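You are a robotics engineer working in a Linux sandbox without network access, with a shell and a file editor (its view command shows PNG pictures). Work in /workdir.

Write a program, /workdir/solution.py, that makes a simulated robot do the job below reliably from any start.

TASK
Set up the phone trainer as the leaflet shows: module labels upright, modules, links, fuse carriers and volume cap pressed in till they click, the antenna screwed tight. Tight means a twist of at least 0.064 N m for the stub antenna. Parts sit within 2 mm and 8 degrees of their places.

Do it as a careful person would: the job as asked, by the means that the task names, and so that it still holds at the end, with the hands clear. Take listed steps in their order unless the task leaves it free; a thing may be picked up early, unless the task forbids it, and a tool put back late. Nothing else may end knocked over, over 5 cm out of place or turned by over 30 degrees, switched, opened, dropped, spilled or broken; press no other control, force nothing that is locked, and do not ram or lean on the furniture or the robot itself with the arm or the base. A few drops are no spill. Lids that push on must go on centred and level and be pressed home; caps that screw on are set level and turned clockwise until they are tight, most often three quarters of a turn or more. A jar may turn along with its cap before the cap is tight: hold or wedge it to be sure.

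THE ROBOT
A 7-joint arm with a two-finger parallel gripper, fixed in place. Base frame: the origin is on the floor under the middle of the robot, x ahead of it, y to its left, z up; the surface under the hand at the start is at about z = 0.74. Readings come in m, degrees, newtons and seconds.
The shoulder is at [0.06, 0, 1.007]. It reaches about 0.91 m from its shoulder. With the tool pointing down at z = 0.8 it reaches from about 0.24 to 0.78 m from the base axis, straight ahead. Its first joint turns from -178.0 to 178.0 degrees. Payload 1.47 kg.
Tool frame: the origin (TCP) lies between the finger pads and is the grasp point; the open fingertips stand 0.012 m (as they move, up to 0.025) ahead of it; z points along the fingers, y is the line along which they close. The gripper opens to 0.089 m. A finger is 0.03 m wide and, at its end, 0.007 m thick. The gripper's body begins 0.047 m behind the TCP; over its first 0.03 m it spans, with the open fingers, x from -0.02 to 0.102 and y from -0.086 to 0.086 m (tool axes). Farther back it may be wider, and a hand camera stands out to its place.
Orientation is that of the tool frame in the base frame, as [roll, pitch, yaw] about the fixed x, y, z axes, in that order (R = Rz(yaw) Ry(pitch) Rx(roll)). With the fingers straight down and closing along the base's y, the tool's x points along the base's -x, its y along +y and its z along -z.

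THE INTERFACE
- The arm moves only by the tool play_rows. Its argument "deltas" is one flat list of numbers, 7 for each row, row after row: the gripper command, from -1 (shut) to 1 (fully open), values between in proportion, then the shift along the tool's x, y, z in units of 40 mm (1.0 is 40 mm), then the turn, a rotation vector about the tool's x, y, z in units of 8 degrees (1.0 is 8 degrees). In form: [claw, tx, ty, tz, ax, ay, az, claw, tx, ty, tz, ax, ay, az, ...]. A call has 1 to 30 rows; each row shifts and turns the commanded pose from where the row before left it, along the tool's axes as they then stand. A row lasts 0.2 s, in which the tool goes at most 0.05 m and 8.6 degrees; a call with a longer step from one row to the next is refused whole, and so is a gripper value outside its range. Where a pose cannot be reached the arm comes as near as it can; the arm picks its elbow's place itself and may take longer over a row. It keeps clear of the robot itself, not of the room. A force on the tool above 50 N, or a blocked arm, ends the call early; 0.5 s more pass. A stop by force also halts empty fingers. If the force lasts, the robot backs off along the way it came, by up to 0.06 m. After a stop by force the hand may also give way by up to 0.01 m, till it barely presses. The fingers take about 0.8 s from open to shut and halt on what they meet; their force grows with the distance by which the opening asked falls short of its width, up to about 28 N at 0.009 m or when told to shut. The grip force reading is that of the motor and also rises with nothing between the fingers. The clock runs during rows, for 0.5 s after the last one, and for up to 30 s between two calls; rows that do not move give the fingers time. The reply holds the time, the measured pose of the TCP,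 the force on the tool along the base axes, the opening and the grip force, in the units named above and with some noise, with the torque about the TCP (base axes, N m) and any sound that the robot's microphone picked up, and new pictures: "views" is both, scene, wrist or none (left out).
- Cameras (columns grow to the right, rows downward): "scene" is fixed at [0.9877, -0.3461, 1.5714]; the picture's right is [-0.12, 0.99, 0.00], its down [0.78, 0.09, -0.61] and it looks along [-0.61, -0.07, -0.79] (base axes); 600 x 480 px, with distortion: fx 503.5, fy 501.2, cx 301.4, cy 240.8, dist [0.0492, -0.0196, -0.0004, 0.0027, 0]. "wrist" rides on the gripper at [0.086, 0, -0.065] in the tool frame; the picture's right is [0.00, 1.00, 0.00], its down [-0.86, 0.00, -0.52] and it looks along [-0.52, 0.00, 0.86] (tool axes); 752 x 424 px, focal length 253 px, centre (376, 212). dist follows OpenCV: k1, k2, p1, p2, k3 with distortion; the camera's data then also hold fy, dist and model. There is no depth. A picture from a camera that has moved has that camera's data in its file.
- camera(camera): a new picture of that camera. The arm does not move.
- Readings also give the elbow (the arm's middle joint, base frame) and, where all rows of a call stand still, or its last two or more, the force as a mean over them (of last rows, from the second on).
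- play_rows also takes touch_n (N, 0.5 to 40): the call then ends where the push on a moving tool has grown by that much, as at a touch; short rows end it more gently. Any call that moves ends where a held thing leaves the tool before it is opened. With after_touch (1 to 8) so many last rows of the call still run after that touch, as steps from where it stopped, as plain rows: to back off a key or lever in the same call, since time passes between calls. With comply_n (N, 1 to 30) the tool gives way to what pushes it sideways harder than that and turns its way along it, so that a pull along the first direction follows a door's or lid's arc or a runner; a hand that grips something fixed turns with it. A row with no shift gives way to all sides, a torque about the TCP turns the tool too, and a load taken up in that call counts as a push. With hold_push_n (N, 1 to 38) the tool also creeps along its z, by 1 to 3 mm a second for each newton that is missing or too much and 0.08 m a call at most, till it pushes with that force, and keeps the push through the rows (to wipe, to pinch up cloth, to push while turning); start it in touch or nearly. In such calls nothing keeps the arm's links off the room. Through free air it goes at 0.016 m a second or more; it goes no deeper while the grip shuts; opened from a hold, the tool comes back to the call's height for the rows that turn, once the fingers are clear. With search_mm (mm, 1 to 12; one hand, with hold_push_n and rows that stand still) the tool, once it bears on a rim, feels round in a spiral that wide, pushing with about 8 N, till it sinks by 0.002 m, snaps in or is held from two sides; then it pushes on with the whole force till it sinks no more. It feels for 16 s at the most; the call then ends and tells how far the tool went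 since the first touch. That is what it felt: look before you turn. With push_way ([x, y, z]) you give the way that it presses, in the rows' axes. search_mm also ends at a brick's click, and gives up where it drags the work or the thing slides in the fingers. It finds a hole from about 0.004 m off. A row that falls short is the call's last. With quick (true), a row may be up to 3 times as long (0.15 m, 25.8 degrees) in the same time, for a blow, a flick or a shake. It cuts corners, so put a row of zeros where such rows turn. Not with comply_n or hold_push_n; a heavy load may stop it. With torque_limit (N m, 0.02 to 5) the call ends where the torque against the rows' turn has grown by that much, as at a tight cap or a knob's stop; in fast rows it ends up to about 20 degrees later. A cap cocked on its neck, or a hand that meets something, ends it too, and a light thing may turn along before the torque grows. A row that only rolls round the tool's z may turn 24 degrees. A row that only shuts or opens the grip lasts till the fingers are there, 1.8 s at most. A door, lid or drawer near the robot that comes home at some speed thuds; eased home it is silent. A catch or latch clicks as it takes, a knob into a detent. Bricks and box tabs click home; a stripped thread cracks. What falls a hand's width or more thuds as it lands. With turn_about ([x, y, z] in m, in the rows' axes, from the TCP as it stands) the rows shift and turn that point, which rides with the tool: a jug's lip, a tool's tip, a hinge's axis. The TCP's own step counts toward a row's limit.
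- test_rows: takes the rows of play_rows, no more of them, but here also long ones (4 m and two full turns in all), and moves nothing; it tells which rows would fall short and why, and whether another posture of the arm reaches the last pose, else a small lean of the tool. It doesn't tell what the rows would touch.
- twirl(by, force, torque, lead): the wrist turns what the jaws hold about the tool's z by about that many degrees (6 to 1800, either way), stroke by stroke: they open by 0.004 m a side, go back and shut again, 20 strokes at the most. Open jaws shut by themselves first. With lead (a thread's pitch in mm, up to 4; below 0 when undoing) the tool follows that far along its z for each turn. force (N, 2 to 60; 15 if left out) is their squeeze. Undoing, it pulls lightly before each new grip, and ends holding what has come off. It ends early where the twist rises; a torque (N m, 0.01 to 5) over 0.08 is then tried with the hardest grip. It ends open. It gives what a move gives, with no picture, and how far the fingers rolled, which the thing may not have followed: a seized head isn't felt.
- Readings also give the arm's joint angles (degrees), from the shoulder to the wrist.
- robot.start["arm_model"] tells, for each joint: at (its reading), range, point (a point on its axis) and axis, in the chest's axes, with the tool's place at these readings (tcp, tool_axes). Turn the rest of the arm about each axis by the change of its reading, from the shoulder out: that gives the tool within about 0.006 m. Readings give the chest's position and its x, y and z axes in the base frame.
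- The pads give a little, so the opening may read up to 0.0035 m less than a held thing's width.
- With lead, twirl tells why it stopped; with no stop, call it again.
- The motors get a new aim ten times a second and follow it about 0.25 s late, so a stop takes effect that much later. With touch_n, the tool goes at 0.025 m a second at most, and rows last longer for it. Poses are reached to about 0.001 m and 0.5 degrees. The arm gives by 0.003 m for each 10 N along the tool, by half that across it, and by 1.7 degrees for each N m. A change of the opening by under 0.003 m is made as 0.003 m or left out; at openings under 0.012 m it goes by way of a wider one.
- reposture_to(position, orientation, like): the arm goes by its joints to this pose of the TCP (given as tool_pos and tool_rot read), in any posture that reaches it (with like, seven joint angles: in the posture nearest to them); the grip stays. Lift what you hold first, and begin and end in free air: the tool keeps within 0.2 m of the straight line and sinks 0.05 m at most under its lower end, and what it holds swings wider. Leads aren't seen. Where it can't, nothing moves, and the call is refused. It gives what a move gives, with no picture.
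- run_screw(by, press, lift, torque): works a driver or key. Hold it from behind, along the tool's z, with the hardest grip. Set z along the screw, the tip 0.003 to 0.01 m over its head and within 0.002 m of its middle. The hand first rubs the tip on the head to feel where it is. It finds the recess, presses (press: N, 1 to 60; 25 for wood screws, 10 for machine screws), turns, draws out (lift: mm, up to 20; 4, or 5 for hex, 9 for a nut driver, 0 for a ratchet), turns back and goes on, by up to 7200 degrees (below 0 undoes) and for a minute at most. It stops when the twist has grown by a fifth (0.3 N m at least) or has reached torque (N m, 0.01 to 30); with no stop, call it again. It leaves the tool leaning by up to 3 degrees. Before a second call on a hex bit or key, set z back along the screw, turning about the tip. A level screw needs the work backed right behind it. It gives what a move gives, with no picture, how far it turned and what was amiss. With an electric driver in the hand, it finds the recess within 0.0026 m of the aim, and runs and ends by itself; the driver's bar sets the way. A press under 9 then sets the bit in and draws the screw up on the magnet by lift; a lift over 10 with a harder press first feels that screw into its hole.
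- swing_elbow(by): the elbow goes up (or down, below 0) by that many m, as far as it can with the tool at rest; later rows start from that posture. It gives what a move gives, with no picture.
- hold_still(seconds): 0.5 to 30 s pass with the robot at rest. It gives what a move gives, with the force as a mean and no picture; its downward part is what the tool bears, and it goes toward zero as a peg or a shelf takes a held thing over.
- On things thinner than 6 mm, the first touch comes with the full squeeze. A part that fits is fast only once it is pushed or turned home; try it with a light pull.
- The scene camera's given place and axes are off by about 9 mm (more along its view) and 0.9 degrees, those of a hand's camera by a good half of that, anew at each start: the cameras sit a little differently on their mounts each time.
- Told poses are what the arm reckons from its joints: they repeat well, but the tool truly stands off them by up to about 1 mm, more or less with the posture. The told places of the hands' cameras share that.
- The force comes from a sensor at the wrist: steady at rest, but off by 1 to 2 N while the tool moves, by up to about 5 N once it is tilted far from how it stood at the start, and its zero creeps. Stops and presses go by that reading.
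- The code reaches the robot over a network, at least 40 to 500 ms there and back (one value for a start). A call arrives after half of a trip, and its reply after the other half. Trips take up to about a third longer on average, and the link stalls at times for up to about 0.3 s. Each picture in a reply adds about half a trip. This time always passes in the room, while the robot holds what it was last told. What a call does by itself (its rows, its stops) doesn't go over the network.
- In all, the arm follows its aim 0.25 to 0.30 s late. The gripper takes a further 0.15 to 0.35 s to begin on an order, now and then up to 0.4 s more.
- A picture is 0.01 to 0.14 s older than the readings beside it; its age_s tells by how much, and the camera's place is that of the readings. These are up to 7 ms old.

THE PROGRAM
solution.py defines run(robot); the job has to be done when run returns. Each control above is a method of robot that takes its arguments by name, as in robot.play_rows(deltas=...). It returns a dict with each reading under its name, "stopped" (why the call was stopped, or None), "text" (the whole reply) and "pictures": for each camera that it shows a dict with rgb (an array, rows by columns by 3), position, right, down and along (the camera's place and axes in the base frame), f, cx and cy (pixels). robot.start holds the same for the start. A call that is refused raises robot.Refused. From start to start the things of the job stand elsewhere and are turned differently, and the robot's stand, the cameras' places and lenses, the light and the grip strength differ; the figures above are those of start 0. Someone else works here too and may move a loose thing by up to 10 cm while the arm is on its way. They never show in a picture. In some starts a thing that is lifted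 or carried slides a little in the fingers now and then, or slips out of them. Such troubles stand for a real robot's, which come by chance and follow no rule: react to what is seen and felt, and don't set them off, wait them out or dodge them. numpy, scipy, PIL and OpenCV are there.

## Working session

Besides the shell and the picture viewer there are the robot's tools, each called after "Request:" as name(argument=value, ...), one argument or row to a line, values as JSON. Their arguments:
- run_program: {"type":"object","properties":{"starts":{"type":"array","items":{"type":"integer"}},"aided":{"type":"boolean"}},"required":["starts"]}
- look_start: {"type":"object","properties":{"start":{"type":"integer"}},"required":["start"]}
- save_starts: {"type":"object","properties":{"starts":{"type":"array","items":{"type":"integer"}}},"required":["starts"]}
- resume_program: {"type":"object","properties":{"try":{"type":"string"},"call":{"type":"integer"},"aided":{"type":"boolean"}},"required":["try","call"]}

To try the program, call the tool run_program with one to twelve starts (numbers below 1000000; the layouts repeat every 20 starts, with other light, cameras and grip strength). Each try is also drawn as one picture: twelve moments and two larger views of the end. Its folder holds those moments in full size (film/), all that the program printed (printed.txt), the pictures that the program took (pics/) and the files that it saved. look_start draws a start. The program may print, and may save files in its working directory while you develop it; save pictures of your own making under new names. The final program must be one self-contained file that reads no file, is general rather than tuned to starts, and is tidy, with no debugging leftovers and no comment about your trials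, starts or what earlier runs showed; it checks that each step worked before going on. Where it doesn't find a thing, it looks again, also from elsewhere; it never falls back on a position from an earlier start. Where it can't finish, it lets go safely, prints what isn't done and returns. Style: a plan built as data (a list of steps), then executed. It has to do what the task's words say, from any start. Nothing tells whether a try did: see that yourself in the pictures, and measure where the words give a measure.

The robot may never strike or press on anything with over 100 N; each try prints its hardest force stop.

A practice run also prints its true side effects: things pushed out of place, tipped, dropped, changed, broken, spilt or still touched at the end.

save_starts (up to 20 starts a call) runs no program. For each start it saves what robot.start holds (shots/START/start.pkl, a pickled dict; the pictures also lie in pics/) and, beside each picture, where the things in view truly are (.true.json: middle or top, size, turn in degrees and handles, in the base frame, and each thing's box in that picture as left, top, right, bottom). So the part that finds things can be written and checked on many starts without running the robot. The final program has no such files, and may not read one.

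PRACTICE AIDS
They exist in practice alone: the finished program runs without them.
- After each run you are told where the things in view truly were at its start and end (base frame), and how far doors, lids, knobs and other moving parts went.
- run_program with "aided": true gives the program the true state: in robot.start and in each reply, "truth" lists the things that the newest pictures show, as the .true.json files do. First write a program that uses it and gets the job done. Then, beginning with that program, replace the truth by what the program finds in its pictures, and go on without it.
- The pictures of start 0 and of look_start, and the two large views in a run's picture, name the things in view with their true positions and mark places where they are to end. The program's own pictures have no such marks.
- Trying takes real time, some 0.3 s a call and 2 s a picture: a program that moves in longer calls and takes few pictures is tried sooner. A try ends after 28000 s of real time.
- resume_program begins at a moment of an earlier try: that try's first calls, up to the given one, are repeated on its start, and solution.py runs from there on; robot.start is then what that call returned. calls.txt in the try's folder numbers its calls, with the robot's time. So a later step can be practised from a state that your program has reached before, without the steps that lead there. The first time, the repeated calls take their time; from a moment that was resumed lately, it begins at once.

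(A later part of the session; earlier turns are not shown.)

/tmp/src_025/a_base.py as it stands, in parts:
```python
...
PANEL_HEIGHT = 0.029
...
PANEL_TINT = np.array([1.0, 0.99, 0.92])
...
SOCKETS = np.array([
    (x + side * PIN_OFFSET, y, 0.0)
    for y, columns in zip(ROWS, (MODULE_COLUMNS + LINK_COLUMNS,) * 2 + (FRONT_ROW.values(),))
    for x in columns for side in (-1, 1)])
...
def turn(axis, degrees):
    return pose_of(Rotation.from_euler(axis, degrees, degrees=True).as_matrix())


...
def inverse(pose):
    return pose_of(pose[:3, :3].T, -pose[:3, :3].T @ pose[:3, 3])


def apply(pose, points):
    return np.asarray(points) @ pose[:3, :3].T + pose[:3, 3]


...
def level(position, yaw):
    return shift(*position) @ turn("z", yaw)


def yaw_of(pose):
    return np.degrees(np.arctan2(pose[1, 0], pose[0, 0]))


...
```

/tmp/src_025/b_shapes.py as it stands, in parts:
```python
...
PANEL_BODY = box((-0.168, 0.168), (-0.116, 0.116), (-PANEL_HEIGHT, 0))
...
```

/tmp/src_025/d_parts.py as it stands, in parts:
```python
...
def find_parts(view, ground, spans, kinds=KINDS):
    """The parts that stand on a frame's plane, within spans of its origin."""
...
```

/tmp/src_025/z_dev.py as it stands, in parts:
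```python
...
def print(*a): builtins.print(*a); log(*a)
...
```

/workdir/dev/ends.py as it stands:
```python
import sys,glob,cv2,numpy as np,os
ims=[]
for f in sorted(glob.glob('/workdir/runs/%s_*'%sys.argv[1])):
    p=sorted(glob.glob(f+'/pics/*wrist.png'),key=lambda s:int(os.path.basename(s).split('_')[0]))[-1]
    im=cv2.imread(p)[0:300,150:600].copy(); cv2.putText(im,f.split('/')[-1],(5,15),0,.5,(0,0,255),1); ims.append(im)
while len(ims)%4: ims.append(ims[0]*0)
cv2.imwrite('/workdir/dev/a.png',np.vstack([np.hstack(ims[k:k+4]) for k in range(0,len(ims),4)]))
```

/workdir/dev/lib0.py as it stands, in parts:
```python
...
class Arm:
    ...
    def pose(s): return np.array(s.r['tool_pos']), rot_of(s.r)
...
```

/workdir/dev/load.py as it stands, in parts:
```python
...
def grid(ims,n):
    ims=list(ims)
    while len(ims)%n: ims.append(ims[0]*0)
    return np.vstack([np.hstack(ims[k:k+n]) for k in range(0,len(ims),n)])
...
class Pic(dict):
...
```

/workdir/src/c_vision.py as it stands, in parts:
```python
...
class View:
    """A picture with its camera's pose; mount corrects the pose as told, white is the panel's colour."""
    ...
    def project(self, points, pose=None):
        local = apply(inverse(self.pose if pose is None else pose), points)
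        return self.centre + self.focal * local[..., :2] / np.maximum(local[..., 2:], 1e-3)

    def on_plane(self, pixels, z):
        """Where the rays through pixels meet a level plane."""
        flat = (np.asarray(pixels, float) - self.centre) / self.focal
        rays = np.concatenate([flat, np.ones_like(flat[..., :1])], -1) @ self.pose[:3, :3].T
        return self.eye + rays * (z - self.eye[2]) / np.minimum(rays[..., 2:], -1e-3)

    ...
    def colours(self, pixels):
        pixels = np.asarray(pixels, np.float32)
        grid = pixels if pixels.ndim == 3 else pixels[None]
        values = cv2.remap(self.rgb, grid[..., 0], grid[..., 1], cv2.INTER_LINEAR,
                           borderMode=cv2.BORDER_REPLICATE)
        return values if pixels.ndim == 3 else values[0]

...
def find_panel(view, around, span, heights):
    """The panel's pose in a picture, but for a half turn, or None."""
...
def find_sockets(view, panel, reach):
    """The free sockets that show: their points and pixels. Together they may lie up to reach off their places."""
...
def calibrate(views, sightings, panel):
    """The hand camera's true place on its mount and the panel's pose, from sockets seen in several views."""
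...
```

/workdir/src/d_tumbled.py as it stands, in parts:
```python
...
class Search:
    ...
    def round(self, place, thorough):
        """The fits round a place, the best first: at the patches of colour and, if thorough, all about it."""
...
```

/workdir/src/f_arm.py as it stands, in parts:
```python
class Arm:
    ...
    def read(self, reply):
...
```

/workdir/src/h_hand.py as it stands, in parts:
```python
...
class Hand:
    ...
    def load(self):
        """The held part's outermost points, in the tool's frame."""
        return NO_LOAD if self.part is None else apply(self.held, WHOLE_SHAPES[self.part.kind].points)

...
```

Request:
run_program(
  starts=[20,21,22,23,24,25,26,27,28,29],
)

```text
start 20: the program ran to its end; ended at 1134 s after 591 calls; force stops 0; side effects: none; picture: runs/026_start20/film.png
truly, at the start (base frame, m): phone trainer panel middle [0.423, -0.492, 0.764], turned 46.0 degrees; orange charger module middle [0.226, -0.68, 0.762], turned 46.0 degrees; green battery module middle [0.079, -0.716, 0.762], turned 46.0 degrees; red power module middle [0.239, -0.781, 0.762], turned 46.0 degrees; blue processor module middle [0.168, -0.624, 0.762], turned 46.0 degrees; teal display module middle [0.181, -0.726, 0.762], turned 46.0 degrees; yellow audio module middle [0.283, -0.736, 0.762], turned 46.0 degrees; purple memory module middle [0.124, -0.67, 0.762], turned 46.0 degrees; white radio module middle [0.137, -0.772, 0.762], turned 46.0 degrees; black bridging link middle [0.491, -0.256, 0.761], turned 46.0 degrees; black bridging link middle [0.575, -0.17, 0.761], turned 46.0 degrees; black bridging link middle [0.578, -0.256, 0.761], turned 46.0 degrees; black bridging link middle [0.619, -0.213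, 0.761], turned 46.0 degrees; black bridging link middle [0.58, -0.342, 0.761], turned 46.0 degrees; black bridging link middle [0.667, -0.343, 0.761], turned 46.0 degrees; red bridging link middle [0.533, -0.213, 0.761], turned 46.0 degrees
truly, at the end (base frame, m): phone trainer panel middle [0.423, -0.492, 0.764], turned 46.0 degrees; orange charger module middle [0.291, -0.538, 0.78], turned 46.0 degrees; green battery module middle [0.349, -0.478, 0.781], turned 46.0 degrees; red power module middle [0.408, -0.418, 0.78], turned 46.0 degrees; blue processor module middle [0.466, -0.358, 0.781], turned 46.0 degrees; teal display module middle [0.335, -0.582, 0.781], turned 46.0 degrees; yellow audio module middle [0.393, -0.522, 0.781], turned 46.0 degrees; purple memory module middle [0.452, -0.462, 0.781], turned 46.0 degrees; white radio module middle [0.511, -0.401, 0.78], turned 46.0 degrees; black bridging link middle [0.378, -0.448, 0.78], turned 46.0 degrees; black bridging link middle [0.481, -0.431, 0.78], turned 46.0 degrees; black bridging link middle [0.437, -0.388, 0.78], turned 46.0 degrees; black bridging link middle [0.423, -0.492, 0.78], turned 46.0 degrees; black bridging link middle [0.32, -0.508, 0.78], turned 46.0 degrees; black bridging link middle [0.364, -0.552, 0.78], turned 46.0 degrees; red bridging link middle [0.52, -0.483, 0.78], turned 46.0 degrees

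start 21: the program ran to its end; ended at 1093 s after 545 calls; force stops 2, the hardest at 50 N; side effects: none; picture: runs/026_start21/film.png
truly, at the start (base frame, m): phone trainer panel middle [0.414, -0.484, 0.764], turned 45.0 degrees; orange charger module middle [0.214, -0.67, 0.762], turned 45.0 degrees; green battery module middle [0.067, -0.704, 0.762], turned 45.0 degrees; red power module middle [0.226, -0.771, 0.762], turned 45.0 degrees; blue processor module middle [0.158, -0.613, 0.762], turned 45.0 degrees; teal display module middle [0.169, -0.715, 0.762], turned 45.0 degrees; yellow audio module middle [0.271, -0.726, 0.762], turned 45.0 degrees; purple memory module middle [0.112, -0.658, 0.762], turned 45.0 degrees; white radio module middle [0.124, -0.76, 0.762], turned 45.0 degrees; black bridging link middle [0.486, -0.25, 0.761], turned 45.0 degrees; black bridging link middle [0.571, -0.165, 0.761], turned 45.0 degrees; black bridging link middle [0.572, -0.251, 0.761], turned 45.0 degrees; black bridging link middle [0.614, -0.209, 0.761], turned 45.0 degrees; black bridging link middle [0.573, -0.337, 0.761], turned 45.0 degrees; black bridging link middle [0.66, -0.339, 0.761], turned 45.0 degrees; red bridging link middle [0.528, -0.207, 0.761], turned 45.0 degrees
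truly, at the end (base frame, m): phone trainer panel middle [0.414, -0.484, 0.764], turned 45.0 degrees; orange charger module middle [0.281, -0.529, 0.781], turned 45.0 degrees; green battery module middle [0.34, -0.47, 0.78], turned 45.0 degrees; red power module middle [0.399, -0.411, 0.781], turned 45.0 degrees; blue processor module middle [0.459, -0.351, 0.781], turned 45.0 degrees; teal display module middle [0.324, -0.573, 0.781], turned 45.0 degrees; yellow audio module middle [0.384, -0.514, 0.781], turned 45.0 degrees; purple memory module middle [0.443, -0.454, 0.78], turned 45.0 degrees; white radio module middle [0.503, -0.395, 0.781], turned 45.0 degrees; black bridging link middle [0.37, -0.44, 0.78], turned 45.0 degrees; black bridging link middle [0.473, -0.425, 0.78], turned 45.0 degrees; black bridging link middle [0.429, -0.381, 0.78], turned 45.0 degrees; black bridging link middle [0.414, -0.484, 0.78], turned 45.0 degrees; black bridging link middle [0.31, -0.5, 0.78], turned 45.0 degrees; black bridging link middle [0.354, -0.544, 0.78], turned 45.0 degrees; red bridging link middle [0.511, -0.477, 0.78], turned 45.0 degrees

start 22: the program ran to its end; ended at 2011 s after 760 calls; force stops 0; side effects: none; picture: runs/026_start22/film.png
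truly, at the start (base frame, m): phone trainer panel middle [0.417, -0.495, 0.764], turned 44.0 degrees; orange charger module middle [0.216, -0.678, 0.762], turned 44.0 degrees; green battery module middle [0.069, -0.711, 0.762], turned 44.0 degrees; red power module middle [0.226, -0.78, 0.762], turned 44.0 degrees; blue processor module middle [0.16, -0.621, 0.762], turned 44.0 degrees; teal display module middle [0.17, -0.723, 0.762], turned 44.0 degrees; yellow audio module middle [0.272, -0.735, 0.762], turned 44.0 degrees; purple memory module middle [0.114, -0.666, 0.762], turned 44.0 degrees; white radio module middle [0.125, -0.768, 0.762], turned 44.0 degrees; black bridging link middle [0.491, -0.26, 0.761], turned 44.0 degrees; black bridging link middle [0.577, -0.176, 0.761], turned 44.0 degrees; black bridging link middle [0.578, -0.263, 0.761], turned 44.0 degrees; black bridging link middle [0.62, -0.221, 0.761], turned 44.0 degrees; black bridging link middle [0.578, -0.349, 0.761], turned 44.0 degrees; black bridging link middle [0.664, -0.351, 0.761], turned 44.0 degrees; red bridging link middle [0.534, -0.218, 0.761], turned 44.0 degrees
truly, at the end (base frame, m): phone trainer panel middle [0.417, -0.494, 0.764], turned 44.0 degrees; orange charger module middle [0.284, -0.538, 0.781], turned 44.0 degrees; green battery module middle [0.344, -0.479, 0.78], turned 44.0 degrees; red power module middle [0.404, -0.421, 0.781], turned 44.0 degrees; blue processor module middle [0.464, -0.362, 0.781], turned 44.0 degrees; teal display module middle [0.328, -0.583, 0.781], turned 44.0 degrees; yellow audio module middle [0.388, -0.524, 0.781], turned 44.0 degrees; purple memory module middle [0.447, -0.465, 0.781], turned 44.0 degrees; white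 radio module middle [0.507, -0.406, 0.781], turned 44.0 degrees; black bridging link middle [0.477, -0.436, 0.78], turned 45.0 degrees; black bridging link middle [0.417, -0.494, 0.78], turned 45.0 degrees; black bridging link middle [0.374, -0.45, 0.78], turned 45.0 degrees; black bridging link middle [0.357, -0.553, 0.78], turned 44.0 degrees; black bridging link middle [0.314, -0.509, 0.78], turned 44.0 degrees; black bridging link middle [0.434, -0.391, 0.78], turned 45.0 degrees; red bridging link middle [0.515, -0.488, 0.78], turned 44.0 degrees
The grey fuse carrier: none stands within reach.
The grey fuse carrier: it lies where the hand cannot take it.
The grey fuse carrier: it lies where the hand cannot take it.
The grey fuse carrier: it lies where the hand cannot take it.
The grey fuse carrier: it lies where the hand cannot take it.
The grey fuse carrier: it lies where the hand cannot take it.
The grey fuse carrier: it lies where the hand cannot take it.
The grey fuse carrier: it is not to be found.
Not done: the grey fuse carrier of step 6.
Not done: the black volume cap of step 7.
Not done: the black antenna of step 7.

start 23: the program ran to its end; ended at 1111 s after 589 calls; force stops 2, the hardest at 52 N; side effects: none; picture: runs/026_start23/film.png
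truly, at the start (base frame, m): phone trainer panel middle [0.414, -0.484, 0.764], turned 45.0 degrees; orange charger module middle [0.214, -0.67, 0.762], turned 45.0 degrees; green battery module middle [0.067, -0.704, 0.762], turned 45.0 degrees; red power module middle [0.226, -0.771, 0.762], turned 45.0 degrees; blue processor module middle [0.158, -0.613, 0.762], turned 45.0 degrees; teal display module middle [0.169, -0.715, 0.762], turned 45.0 degrees; yellow audio module middle [0.271, -0.726, 0.762], turned 45.0 degrees; purple memory module middle [0.112, -0.658, 0.762], turned 45.0 degrees; white radio module middle [0.124, -0.76, 0.762], turned 45.0 degrees; black bridging link middle [0.486, -0.25, 0.761], turned 45.0 degrees; black bridging link middle [0.571, -0.165, 0.761], turned 45.0 degrees; black bridging link middle [0.572, -0.251, 0.761], turned 45.0 degrees; black bridging link middle [0.614, -0.209, 0.761], turned 45.0 degrees; black bridging link middle [0.573, -0.337, 0.761], turned 45.0 degrees; black bridging link middle [0.66, -0.339, 0.761], turned 45.0 degrees; red bridging link middle [0.528, -0.207, 0.761], turned 45.0 degrees
truly, at the end (base frame, m): phone trainer panel middle [0.414, -0.484, 0.764], turned 45.0 degrees; orange charger module middle [0.281, -0.529, 0.78], turned 45.0 degrees; green battery module middle [0.34, -0.47, 0.78], turned 45.0 degrees; red power module middle [0.4, -0.411, 0.78], turned 45.0 degrees; blue processor module middle [0.459, -0.352, 0.781], turned 45.0 degrees; teal display module middle [0.325, -0.573, 0.781], turned 45.0 degrees; yellow audio module middle [0.384, -0.514, 0.781], turned 45.0 degrees; purple memory module middle [0.444, -0.455, 0.781], turned 45.0 degrees; white radio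 module middle [0.503, -0.395, 0.781], turned 45.0 degrees; black bridging link middle [0.37, -0.441, 0.78], turned 45.0 degrees; black bridging link middle [0.473, -0.425, 0.78], turned 45.0 degrees; black bridging link middle [0.429, -0.381, 0.78], turned 45.0 degrees; black bridging link middle [0.414, -0.484, 0.78], turned 45.0 degrees; black bridging link middle [0.31, -0.5, 0.78], turned 46.0 degrees; black bridging link middle [0.354, -0.544, 0.78], turned 44.0 degrees; red bridging link middle [0.511, -0.477, 0.78], turned 45.0 degrees

start 24: the program ran to its end; ended at 982 s after 522 calls; force stops 2, the hardest at 50 N; side effects: none; picture: runs/026_start24/film.png
truly, at the start (base frame, m): phone trainer panel middle [0.414, -0.484, 0.764], turned 45.0 degrees; orange charger module middle [0.214, -0.67, 0.762], turned 45.0 degrees; green battery module middle [0.067, -0.704, 0.762], turned 45.0 degrees; red power module middle [0.226, -0.771, 0.762], turned 45.0 degrees; blue processor module middle [0.158, -0.613, 0.762], turned 45.0 degrees; teal display module middle [0.169, -0.715, 0.762], turned 45.0 degrees; yellow audio module middle [0.271, -0.726, 0.762], turned 45.0 degrees; purple memory module middle [0.112, -0.658, 0.762], turned 45.0 degrees; white radio module middle [0.124, -0.76, 0.762], turned 45.0 degrees; black bridging link middle [0.486, -0.25, 0.761], turned 45.0 degrees; black bridging link middle [0.571, -0.165, 0.761], turned 45.0 degrees; black bridging link middle [0.572, -0.251, 0.761], turned 45.0 degrees; black bridging link middle [0.614, -0.209, 0.761], turned 45.0 degrees; black bridging link middle [0.573, -0.337, 0.761], turned 45.0 degrees; black bridging link middle [0.66, -0.339, 0.761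], turned 45.0 degrees; red bridging link middle [0.528, -0.207, 0.761], turned 45.0 degrees
truly, at the end (base frame, m): phone trainer panel middle [0.414, -0.484, 0.764], turned 45.0 degrees; orange charger module middle [0.281, -0.529, 0.781], turned 45.0 degrees; green battery module middle [0.34, -0.47, 0.781], turned 45.0 degrees; red power module middle [0.399, -0.41, 0.781], turned 45.0 degrees; blue processor module middle [0.459, -0.351, 0.781], turned 45.0 degrees; teal display module middle [0.325, -0.573, 0.781], turned 45.0 degrees; yellow audio module middle [0.384, -0.514, 0.781], turned 45.0 degrees; purple memory module middle [0.443, -0.454, 0.781], turned 45.0 degrees; white radio module middle [0.503, -0.395, 0.781], turned 45.0 degrees; black bridging link middle [0.37, -0.44, 0.78], turned 45.0 degrees; black bridging link middle [0.473, -0.425, 0.78], turned 45.0 degrees; black bridging link middle [0.429, -0.381, 0.78], turned 45.0 degrees; black bridging link middle [0.414, -0.484, 0.78], turned 45.0 degrees; black bridging link middle [0.31, -0.5, 0.78], turned 45.0 degrees; black bridging link middle [0.354, -0.544, 0.78], turned 45.0 degrees; red bridging link middle [0.511, -0.477, 0.78], turned 44.0 degrees

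start 25: the program ran to its end; ended at 1193 s after 572 calls; force stops 2, the hardest at 51 N; side effects: none; picture: runs/026_start25/film.png
truly, at the start (base frame, m): phone trainer panel middle [0.414, -0.484, 0.764], turned 45.0 degrees; orange charger module middle [0.214, -0.67, 0.762], turned 45.0 degrees; green battery module middle [0.067, -0.704, 0.762], turned 45.0 degrees; red power module middle [0.226, -0.771, 0.762], turned 45.0 degrees; blue processor module middle [0.158, -0.613, 0.762], turned 45.0 degrees; teal display module middle [0.169, -0.715, 0.762], turned 45.0 degrees; yellow audio module middle [0.271, -0.726, 0.762], turned 45.0 degrees; purple memory module middle [0.112, -0.658, 0.762], turned 45.0 degrees; white radio module middle [0.124, -0.76, 0.762], turned 45.0 degrees; black bridging link middle [0.486, -0.25, 0.761], turned 45.0 degrees; black bridging link middle [0.571, -0.165, 0.761], turned 45.0 degrees; black bridging link middle [0.572, -0.251, 0.761], turned 45.0 degrees; black bridging link middle [0.614, -0.209, 0.761], turned 45.0 degrees; black bridging link middle [0.573, -0.337, 0.761], turned 45.0 degrees; black bridging link middle [0.66, -0.339, 0.761], turned 45.0 degrees; red bridging link middle [0.528, -0.207, 0.761], turned 45.0 degrees
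truly, at the end (base frame, m): phone trainer panel middle [0.414, -0.484, 0.764], turned 45.0 degrees; orange charger module middle [0.281, -0.529, 0.781], turned 45.0 degrees; green battery module middle [0.34, -0.47, 0.781], turned 45.0 degrees; red power module middle [0.399, -0.41, 0.78], turned 45.0 degrees; blue processor module middle [0.459, -0.351, 0.781], turned 45.0 degrees; teal display module middle [0.325, -0.573, 0.781], turned 45.0 degrees; yellow audio module middle [0.384, -0.513, 0.781], turned 45.0 degrees; purple memory module middle [0.443, -0.454, 0.781], turned 45.0 degrees; white radio module middle [0.503, -0.394, 0.781], turned 45.0 degrees; black bridging link middle [0.37, -0.44, 0.78], turned 46.0 degrees; black bridging link middle [0.473, -0.424, 0.78], turned 46.0 degrees; black bridging link middle [0.429, -0.38, 0.78], turned 45.0 degrees; black bridging link middle [0.414, -0.484, 0.78], turned 46.0 degrees; black bridging link middle [0.31, -0.5, 0.78], turned 46.0 degrees; black bridging link middle [0.354, -0.543, 0.78], turned 46.0 degrees; red bridging link middle [0.511, -0.476, 0.78], turned 45.0 degrees
The black antenna: it has slipped out of the fingers.

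start 26: the program ran to its end; ended at 960 s after 558 calls; force stops 0; side effects: none; picture: runs/026_start26/film.png
truly, at the start (base frame, m): phone trainer panel middle [0.422, -0.496, 0.764], turned 44.0 degrees; orange charger module middle [0.221, -0.679, 0.762], turned 44.0 degrees; green battery module middle [0.074, -0.712, 0.762], turned 44.0 degrees; red power module middle [0.232, -0.781, 0.762], turned 44.0 degrees; blue processor module middle [0.165, -0.622, 0.762], turned 44.0 degrees; teal display module middle [0.176, -0.724, 0.762], turned 44.0 degrees; yellow audio module middle [0.277, -0.736, 0.762], turned 44.0 degrees; purple memory module middle [0.12, -0.667, 0.762], turned 44.0 degrees; white radio module middle [0.13, -0.769, 0.762], turned 44.0 degrees; black bridging link middle [0.497, -0.262, 0.761], turned 44.0 degrees; black bridging link middle [0.582, -0.178, 0.761], turned 44.0 degrees; black bridging link middle [0.583, -0.264, 0.761], turned 44.0 degrees; black bridging link middle [0.626, -0.222, 0.761], turned 44.0 degrees; black bridging link middle [0.584, -0.35, 0.761], turned 44.0 degrees; black bridging link middle [0.67, -0.353, 0.761], turned 44.0 degrees; red bridging link middle [0.54, -0.22, 0.761], turned 44.0 degrees
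truly, at the end (base frame, m): phone trainer panel middle [0.422, -0.495, 0.764], turned 44.0 degrees; orange charger module middle [0.289, -0.539, 0.781], turned 44.0 degrees; green battery module middle [0.349, -0.48, 0.781], turned 44.0 degrees; red power module middle [0.409, -0.422, 0.78], turned 44.0 degrees; blue processor module middle [0.469, -0.363, 0.781], turned 44.0 degrees; teal display module middle [0.332, -0.583, 0.78], turned 44.0 degrees; yellow audio module middle [0.392, -0.525, 0.781], turned 44.0 degrees; purple memory module middle [0.452, -0.466, 0.78], turned 44.0 degrees; white radio module middle [0.512, -0.407, 0.781], turned 44.0 degrees; black bridging link middle [0.379, -0.451, 0.78], turned 44.0 degrees; black bridging link middle [0.482, -0.437, 0.78], turned 44.0 degrees; black bridging link middle [0.439, -0.392, 0.78], turned 44.0 degrees; black bridging link middle [0.422, -0.495, 0.78], turned 44.0 degrees; black bridging link middle [0.319, -0.51, 0.78], turned 44.0 degrees; black bridging link middle [0.362, -0.554, 0.78], turned 44.0 degrees; red bridging link middle [0.52, -0.489, 0.78], turned 45.0 degrees

start 27: the program ran to its end; ended at 1017 s after 601 calls; force stops 0; side effects: none; picture: runs/026_start27/film.png
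truly, at the start (base frame, m): phone trainer panel middle [0.419, -0.492, 0.764], turned 45.0 degrees; orange charger module middle [0.221, -0.679, 0.762], turned 45.0 degrees; green battery module middle [0.074, -0.714, 0.762], turned 45.0 degrees; red power module middle [0.233, -0.78, 0.762], turned 45.0 degrees; blue processor module middle [0.164, -0.623, 0.762], turned 45.0 degrees; teal display module middle [0.176, -0.724, 0.762], turned 45.0 degrees; yellow audio module middle [0.278, -0.735, 0.762], turned 45.0 degrees; purple memory module middle [0.119, -0.668, 0.762], turned 45.0 degrees; white radio module middle [0.131, -0.77, 0.762], turned 45.0 degrees; black bridging link middle [0.489, -0.256, 0.761], turned 45.0 degrees; black bridging link middle [0.573, -0.171, 0.761], turned 45.0 degrees; black bridging link middle [0.575, -0.257, 0.761], turned 45.0 degrees; black bridging link middle [0.618, -0.214, 0.761], turned 45.0 degrees; black bridging link middle [0.578, -0.343, 0.761], turned 45.0 degrees; black bridging link middle [0.664, -0.344, 0.761], turned 45.0 degrees; red bridging link middle [0.531, -0.214, 0.761], turned 45.0 degrees
truly, at the end (base frame, m): phone trainer panel middle [0.419, -0.491, 0.764], turned 46.0 degrees; orange charger module middle [0.287, -0.538, 0.781], turned 46.0 degrees; green battery module middle [0.345, -0.478, 0.781], turned 46.0 degrees; red power module middle [0.404, -0.418, 0.781], turned 46.0 degrees; blue processor module middle [0.463, -0.358, 0.781], turned 46.0 degrees; teal display module middle [0.331, -0.581, 0.781], turned 46.0 degrees; yellow audio module middle [0.39, -0.521, 0.781], turned 46.0 degrees; purple memory module middle [0.449, -0.461, 0.781], turned 46.0 degrees; white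 radio module middle [0.507, -0.401, 0.781], turned 46.0 degrees; black bridging link middle [0.375, -0.448, 0.78], turned 45.0 degrees; black bridging link middle [0.478, -0.431, 0.78], turned 46.0 degrees; black bridging link middle [0.434, -0.388, 0.78], turned 45.0 degrees; black bridging link middle [0.419, -0.491, 0.78], turned 45.0 degrees; black bridging link middle [0.316, -0.508, 0.78], turned 47.0 degrees; black bridging link middle [0.36, -0.551, 0.78], turned 46.0 degrees; red bridging link middle [0.517, -0.483, 0.78], turned 46.0 degrees

start 28: the program ran to its end; ended at 1090 s after 591 calls; force stops 0; side effects: none; picture: runs/026_start28/film.png
truly, at the start (base frame, m): phone trainer panel middle [0.415, -0.498, 0.764], turned 45.0 degrees; orange charger module middle [0.215, -0.682, 0.762], turned 45.0 degrees; green battery module middle [0.067, -0.715, 0.762], turned 45.0 degrees; red power module middle [0.225, -0.784, 0.762], turned 45.0 degrees; blue processor module middle [0.158, -0.625, 0.762], turned 45.0 degrees; teal display module middle [0.169, -0.727, 0.762], turned 45.0 degrees; yellow audio module middle [0.271, -0.739, 0.762], turned 45.0 degrees; purple memory module middle [0.113, -0.67, 0.762], turned 45.0 degrees; white radio module middle [0.124, -0.772, 0.762], turned 45.0 degrees; black bridging link middle [0.489, -0.264, 0.761], turned 45.0 degrees; black bridging link middle [0.574, -0.18, 0.761], turned 45.0 degrees; black bridging link middle [0.575, -0.266, 0.761], turned 45.0 degrees; black bridging link middle [0.618, -0.224, 0.761], turned 45.0 degrees; black bridging link middle [0.576, -0.352, 0.761], turned 45.0 degrees; black bridging link middle [0.662, -0.354, 0.761], turned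 45.0 degrees; red bridging link middle [0.532, -0.222, 0.761], turned 45.0 degrees
truly, at the end (base frame, m): phone trainer panel middle [0.415, -0.498, 0.764], turned 45.0 degrees; orange charger module middle [0.282, -0.542, 0.781], turned 45.0 degrees; green battery module middle [0.342, -0.483, 0.781], turned 45.0 degrees; red power module middle [0.401, -0.424, 0.78], turned 45.0 degrees; blue processor module middle [0.461, -0.365, 0.781], turned 45.0 degrees; teal display module middle [0.326, -0.587, 0.781], turned 45.0 degrees; yellow audio module middle [0.385, -0.528, 0.781], turned 45.0 degrees; purple memory module middle [0.445, -0.468, 0.78], turned 45.0 degrees; white radio module middle [0.505, -0.409, 0.781], turned 45.0 degrees; black bridging link middle [0.475, -0.439, 0.78], turned 45.0 degrees; black bridging link middle [0.415, -0.498, 0.78], turned 45.0 degrees; black bridging link middle [0.371, -0.454, 0.78], turned 45.0 degrees; black bridging link middle [0.355, -0.557, 0.78], turned 45.0 degrees; black bridging link middle [0.312, -0.513, 0.78], turned 45.0 degrees; black bridging link middle [0.431, -0.395, 0.78], turned 45.0 degrees; red bridging link middle [0.513, -0.491, 0.78], turned 45.0 degrees

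start 29: the program ran to its end; ended at 928 s after 525 calls; force stops 2, the hardest at 50 N; side effects: none; picture: runs/026_start29/film.png
truly, at the start (base frame, m): phone trainer panel middle [0.414, -0.484, 0.764], turned 45.0 degrees; orange charger module middle [0.214, -0.67, 0.762], turned 45.0 degrees; green battery module middle [0.067, -0.704, 0.762], turned 45.0 degrees; red power module middle [0.226, -0.771, 0.762], turned 45.0 degrees; blue processor module middle [0.158, -0.613, 0.762], turned 45.0 degrees; teal display module middle [0.169, -0.715, 0.762], turned 45.0 degrees; yellow audio module middle [0.271, -0.726, 0.762], turned 45.0 degrees; purple memory module middle [0.112, -0.658, 0.762], turned 45.0 degrees; white radio module middle [0.124, -0.76, 0.762], turned 45.0 degrees; black bridging link middle [0.486, -0.25, 0.761], turned 45.0 degrees; black bridging link middle [0.571, -0.165, 0.761], turned 45.0 degrees; black bridging link middle [0.572, -0.251, 0.761], turned 45.0 degrees; black bridging link middle [0.614, -0.209, 0.761], turned 45.0 degrees; black bridging link middle [0.573, -0.337, 0.761], turned 45.0 degrees; black bridging link middle [0.66, -0.339, 0.761], turned 45.0 degrees; red bridging link middle [0.528, -0.207, 0.761], turned 45.0 degrees
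truly, at the end (base frame, m): phone trainer panel middle [0.414, -0.484, 0.764], turned 45.0 degrees; orange charger module middle [0.281, -0.529, 0.781], turned 45.0 degrees; green battery module middle [0.34, -0.47, 0.781], turned 45.0 degrees; red power module middle [0.399, -0.411, 0.781], turned 45.0 degrees; blue processor module middle [0.459, -0.351, 0.781], turned 45.0 degrees; teal display module middle [0.325, -0.573, 0.781], turned 45.0 degrees; yellow audio module middle [0.384, -0.514, 0.781], turned 45.0 degrees; purple memory module middle [0.443, -0.455, 0.781], turned 45.0 degrees; white radio module middle [0.503, -0.395, 0.781], turned 45.0 degrees; black bridging link middle [0.37, -0.44, 0.78], turned 45.0 degrees; black bridging link middle [0.473, -0.425, 0.78], turned 45.0 degrees; black bridging link middle [0.429, -0.381, 0.78], turned 45.0 degrees; black bridging link middle [0.414, -0.484, 0.78], turned 45.0 degrees; black bridging link middle [0.31, -0.5, 0.78], turned 45.0 degrees; black bridging link middle [0.354, -0.544, 0.78], turned 46.0 degrees; red bridging link middle [0.511, -0.477, 0.78], turned 46.0 degrees
```

```bash
cd /workdir; python dev/ends.py 026; ls runs/026_start22 runs/026_start22/pics | head -30; ls runs/026_start22/pics | wc -l; head -5 runs/026_start22/calls.txt; cat dev/v4.py
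```

```text
runs/026_start22:
calls.txt
film
film.png
pics
printed.txt
solution.py

runs/026_start22/pics:
000_scene.json
000_scene.png
000_wrist.json
000_wrist.png
002_wrist.json
002_wrist.png
005_wrist.json
005_wrist.png
007_wrist.json
007_wrist.png
010_wrist.json
010_wrist.png
013_wrist.json
013_wrist.png
015_wrist.json
015_wrist.png
018_wrist.json
018_wrist.png
020_wrist.json
020_wrist.png
022_wrist.json
422
1 4.8 s reposture_to
2 5.6 s play_rows
3 7.3 s reposture_to
4 8.1 s play_rows
5 10.1 s reposture_to
# v4.py folder:call:u:v ...  crops round a panel place
exec(open('/workdir/dev/load.py').read())
ims=[]; C={}
for a in sys.argv[1:]:
    folder,n,u,v=a.split(':'); folder='runs/'+folder; n=int(n)
    if folder not in C: C[folder]=load_run(folder),calib_of(folder)
    R,(mount,panel)=C[folder]
    while 'wrist' not in R[n]['pictures']: n+=1
    r=R[n]; w=View(r['pictures']['wrist'],mount); px=w.project(apply(panel,(float(u)/1e3,float(v)/1e3,0))); z=2; h=80; print(n,px.round(),end="; ")
    M=np.array([[z,0,-z*(px[0]-h)],[0,z,-z*(px[1]-h)]],float)
    im=cv2.warpAffine(np.ascontiguousarray(r['pictures']['wrist']['rgb'][:,:,::-1]),M,(2*h*z,)*2,flags=cv2.INTER_CUBIC)
    cv2.putText(im,str(n),(5,20),0,.6,(0,0,255),2); ims.append(im)
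cv2.imwrite('dev/a.png',grid(ims,min(4,len(ims))))
```

View /workdir/dev/a.png

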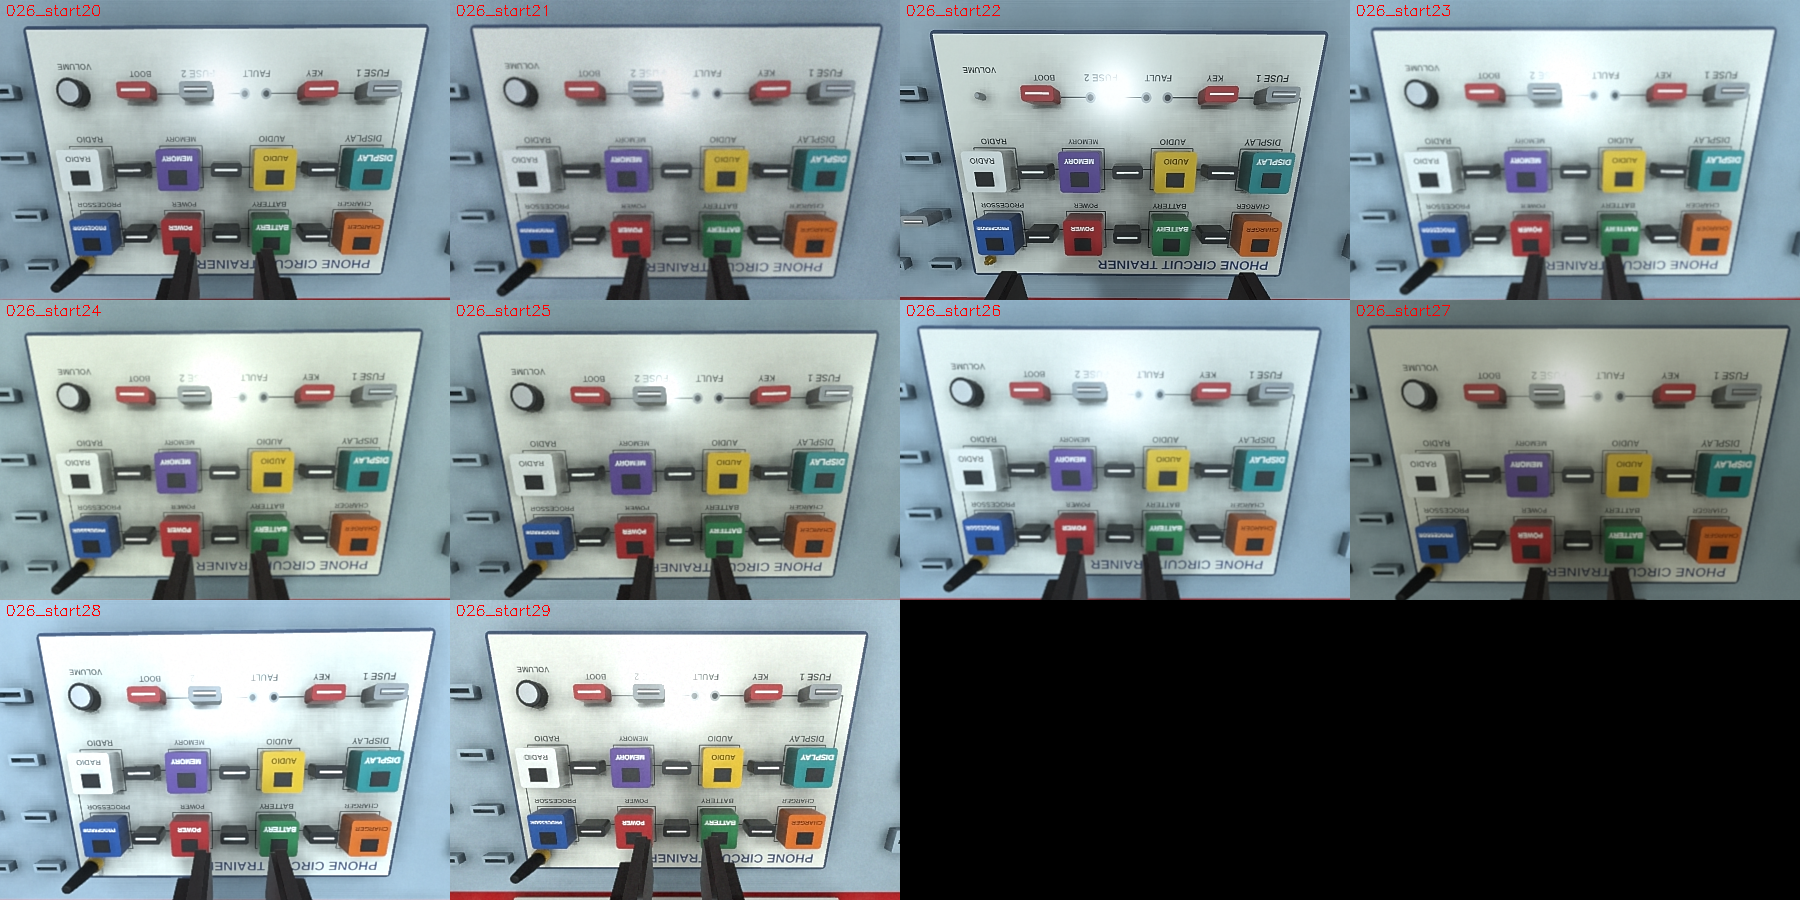

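View /workdir/runs/026_start22/film.png

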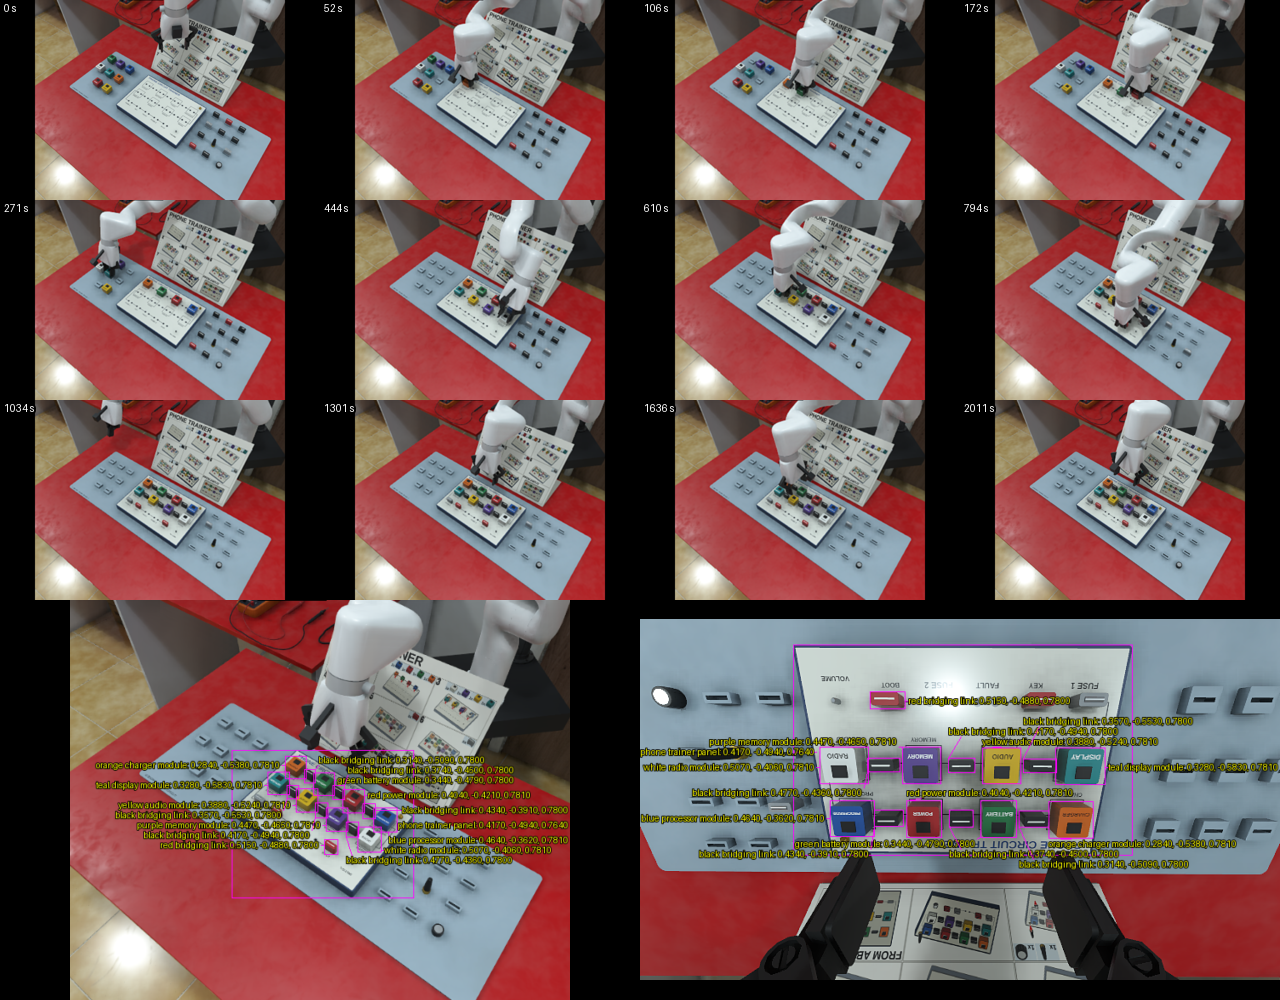

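```bash
cd /workdir; cp solution.py /tmp/solution_026.py; cat dev/load.py; cat runs/026_start22/pics/002_wrist.json; ls runs/026_start22/pics | grep png | tr '\n' ' ' | sed 's/_wrist.png//g'
```

```text
import pickle, json, time, glob, os, sys
for f in sorted(glob.glob('/workdir/src/[a-y]_*.py')): exec(compile(open(f).read(),f,'exec'))
np.set_printoptions(suppress=True,precision=2,linewidth=170)
def draw(view,items,zoom=4,half=70,centre=None):
    px0=view.project(apply(items[0][1],(0,0,.01))) if centre is None else np.array(centre)
    M=np.array([[zoom,0,-zoom*(px0[0]-half)],[0,zoom,-zoom*(px0[1]-half)]],float)
    im=cv2.warpAffine((255*(np.clip(view.rgb,0,255)/255)**.75)[:,:,::-1].astype('u1'),M,(int(2*half*zoom),)*2,flags=cv2.INTER_CUBIC)
    for shape,pose in items:
        m=match_edges(view,shape,pose,1.5)
        if m is None: continue
        _,pts,tg,n,w,_=m; o=np.linalg.norm(tg-view.project(apply(pose,pts)),axis=1)
        for p,oo,ww in zip(view.project(apply(pose,pts)),o,w):
            q=M@np.r_[p,1]; cv2.circle(im,(int(round(q[0])),int(round(q[1]))),1,(0,255,0) if ww>.3 and abs(oo)<.8 else (255,0,255),-1)
    return im
def grid(ims,n):
    ims=list(ims)
    while len(ims)%n: ims.append(ims[0]*0)
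    return np.vstack([np.hstack(ims[k:k+n]) for k in range(0,len(ims),n)])
def tool_of(r): return pose_of(Rotation.from_euler('xyz',r['tool_rot'],degrees=True).as_matrix(),r['tool_pos'])
def note(*a): print("   .",*a) if VERB else None
VERB=False
def load_run(folder):
    L=pickle.load(open(folder+'/log.pkl','rb')); files=sorted((f for f in glob.glob(folder+'/pics/*.png') if not os.path.basename(f).startswith('000_')),key=lambda f:(int(os.path.basename(f).split('_')[0]),f)); out={}; k=0; last=None
    for n,(name,kw,r,pics) in enumerate(L,1):
        if 'tool_pos' in r: last=r
        r=dict(last,**r); r['pictures']={}; r['call']=(name,kw)
        for cam in pics:
            r['pictures'][cam]=Pic(files[k]); assert cam in files[k],(cam,files[k]); k+=1
        out[n]=r
    return out
class Pic(dict):
    def __init__(s,f):
        s.f=f; s.update(json.load(open(f[:-4]+'.json')))
    def __missing__(s,k):
        if k=='rgb': return cv2.imread(s.f)[:,:,::-1]
        raise KeyError(k)
def calib_of(folder):
    import re
    l=[x for x in open(folder+'/notes.txt') if 'calibrated' in x][0]; v=[float(x) for x in re.findall(r'-?\d+\.?\d*',l)]
    return motion(np.array(v[:6])/1e3),level(np.array(v[6:9])/1e3,v[9])
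def episodes(folder):
    """per pick: kind, colour, calls of sight/around/gripped, held pose, calls of held views, insertion notes"""
    import re
    R=load_run(folder); mount,panel=calib_of(folder); out=[]; n=0; kind=None; cur=None
    nums=lambda l:[float(x) for x in re.findall(r'-?\d+\.?\d*',l.replace('float64',''))]
    for l in open(folder+'/notes.txt'):
        if l.startswith('#'): n=int(l.split()[0][1:]); continue
        m=n if R.get(n,{}).get('pictures') else n+1
        if '=====' in l: kind,colour=re.findall(r"'([^']*)'",l)[:2]
        elif '. sight' in l: cur=dict(kind=kind,colour=colour,sight=m,views=[],notes=[])
        elif '. around' in l: cur['around']=m
        elif '. gripped' in l:
            v=nums(l); T=tool_of(R[m]); cur['gripped']=m; cur['pose']=level(apply(T,np.array(v[9:12])/1e3),yaw_of(panel)); cur['uv']=v[6:8]; cur['held']=inverse(T)@cur['pose']; out.append(cur)
        elif '. held' in l: cur['views'].append(m)
        elif re.search('inserted|home|searched',l): cur['notes'].append(nums(l)[:3])
    return R,mount,panel,out
def hand_view(r,mount):
    v=View(r['pictures']['wrist'],mount); v.blockers=[(box(*l),tool_of(r)) for l in finger_boxes(r['grip_width'])]; return v
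{"position": [0.4345, -0.4877, 1.0251], "right": [-0.7229, -0.691, 0.0019], "down": [-0.6628, 0.6941, 0.2812], "along": [-0.1956, 0.202, -0.9596], "f": 253.1, "cx": 376.0, "cy": 212.0, "age_s": 0.088}000_scene.png 000 002 005 007 010 013 015 018 020 022 023 027 028 057 059 060 064 065 097 098 100 105 106 115 116 117 121 122 148 149 150 154 155 180 181 182 186 187 201 202 203 207 208 235 236 237 240 242 273 274 275 278 279 306 307 308 311 312 335 336 337 341 342 367 368 369 372 373 394 395 396 399 400 423 424 426 429 430 453 455 457 458 459 462 463 486 487 488 491 492 507 508 509 512 513 539 540 541 544 546 573 575 577 579 582 584 586 588 590 595 598 600 602 604 606 609 613 616 618 620 623 625 627 629 631 633 635 637 639 642 644 646 650 653 655 657 660 662 664 666 668 670 674 677 679 681 684 686 688 690 692 694 698 701 703 705 708 710 712 716 719 721 723 725 727 730 732 734 736 740 743 745 747 749 752 754 756 758 760 762 764 766 768 770 772 775 777 779 781 783 785 787 789 791 794 796 798 800 802 804 806 808 810 813 815 817 819 821 823 826 
```

```bash
cd /workdir; cat > dev/t50.py <<'EOF'
exec(open('/workdir/dev/load.py').read())
def pic(folder,n): return Pic('/workdir/runs/%s/pics/%03d_wrist.png'%(folder,n))
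def numbers(folder): return sorted(int(os.path.basename(f).split('_')[0]) for f in glob.glob('/workdir/runs/%s/pics/*wrist.png'%folder))
def calib(folder):
    ns=numbers(folder)[1:6]; views=[View(pic(folder,n)) for n in ns]
    panel=find_panel(views[0],np.array([.414,-.484,.774]),.07,.774+np.arange(-0.021, 0.022, 0.007)); panel=min((panel,panel@turn('z',180)),key=lambda p:abs(yaw_of(p)-45))
    s=[find_sockets(v,panel,.025) for v in views]; mount,panel,miss=calibrate(views,s,panel)
    face=views[0].colours(views[0].project(apply(panel,SOCKETS+(0,.01,0))))
    return mount,panel,np.median(face,0)/PANEL_TINT
if __name__=='__main__':
  folder='026_start22'; mount,panel,white=calib(folder); print(white)
  ims=[]
  for n in (15,18,20,22,23,573,575,577,579,582,584,586,588,590):
    v=View(pic(folder,n),mount,white); v.blockers=[(PANEL_BODY,panel)]
    ground=level((*v.on_plane(v.centre,panel[2,3])[:2],panel[2,3]-PANEL_HEIGHT),yaw_of(panel))
    found=find_parts(v,ground,(.22,.2))
    print(n,(apply(inverse(panel),v.eye)*1e3).round(),*(f"{p.colour} {p.kind[:4]} {((inverse(panel) @ p.pose)[:2, 3] * 1e3).round()} {p.support:.2f};" for p in found if p.kind!='module' and abs(apply(inverse(panel),p.pose[:3,3])[0])>.17))
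    if n in (15,18,575,577): ims.append(pic(folder,n)['rgb'][:,:,::-1])
  cv2.imwrite('dev/a.png',grid(ims,2))
EOF
python dev/t50.py
```

```text
[197.86 213.83 225.98]
15 [420.  21. 166.] red link [276. 115.] 0.96; black link [216.  -9.] 0.93; black link [337. 115.] 0.96; black link [277. -71.] 0.98; red link [216. -71.] 0.90; black link [337.  53.] 0.96; black link [277.  53.] 0.94; grey fuse [216.  53.] 0.83; grey fuse [337.  -9.] 0.91; grey fuse [216.  53.] 0.84; red link [276. 115.] 0.96; black link [216.  -9.] 0.92; red link [216. -71.] 0.89; black link [276. -71.] 0.98; black link [337. 115.] 0.96; grey fuse [239.  51.] 0.65; red link [238. -66.] 0.30; black link [337.  53.] 0.96; black link [277.  53.] 0.94; black link [238.  -7.] 0.39; grey fuse [337.  -9.] 0.92; black link [238. 107.] 0.29; black volu [337. -71.] 0.98; black ante [277.  -9.] 0.84;
18 [-319.   16.  242.] black link [-280.  -47.] 0.33; black link [-381.   80.] 0.34;
20 [-271.  -80.  116.] blue link [-262.   61.] 0.25;
22 [-273.  -80.   76.] grey fuse [-410.  106.] 0.41; black link [-336.   53.] 0.49;
23 [-272.  -80.   76.] black link [-223.   47.] 0.44; black link [-223.   50.] 0.33; black link [-324.   45.] 0.38;
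573 [420.  21. 166.] grey fuse [216.  54.] 0.54; grey fuse [243.  54.] 0.48; grey fuse [216.  54.] 0.59; black volu [337. -70.] 0.98; black ante [277.  -8.] 0.80;
575 [-319.   15.  242.] grey fuse [-313.  221.] 0.58;
577 [-186.   30.  183.] grey fuse [-310.   13.] 0.52;
579 [290.  33. 243.] black link [219.  -1.] 0.45; black link [333.  -1.] 0.50; black link [333. 106.] 0.48; grey fuse [217.  53.] 0.84; grey fuse [217.  53.] 0.85; black link [276.  -8.] 0.37; black link [260. 228.] 0.39; black link [244. 242.] 0.39; black volu [337. -71.] 0.94;
582 [420.  38. 223.] black link [347. 106.] 0.45; grey fuse [217.  53.] 0.95; grey fuse [217.  53.] 0.95; grey fuse [244.  52.] 0.61; black link [278.  -9.] 0.43; black link [383. 226.] 0.34; yellow link [635.  62.] 0.37; red link [416. 266.] 0.37; black volu [337. -71.] 0.96;
584 [221. -94. 228.] black link [277. -10.] 0.43; black link [185.  69.] 0.55; grey fuse [249.  70.] 0.52; grey fuse [210.  71.] 0.53; black volu [337. -71.] 0.94;
586 [  1. -94. 228.] grey fuse [217.  53.] 0.99; grey fuse [217.  53.] 0.99;
588 [-219.  -75.  227.] black link [-256.   88.] 0.50; black link [-192.   89.] 0.47; red link [-223.  141.] 0.29; black link [-190.   65.] 0.37;
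590 [-420.   76.  223.] red link [-440.  174.] 0.46; grey fuse [-412.  268.] 0.63; black link [-456.  268.] 0.40; black link [-389.  270.] 0.49;
```

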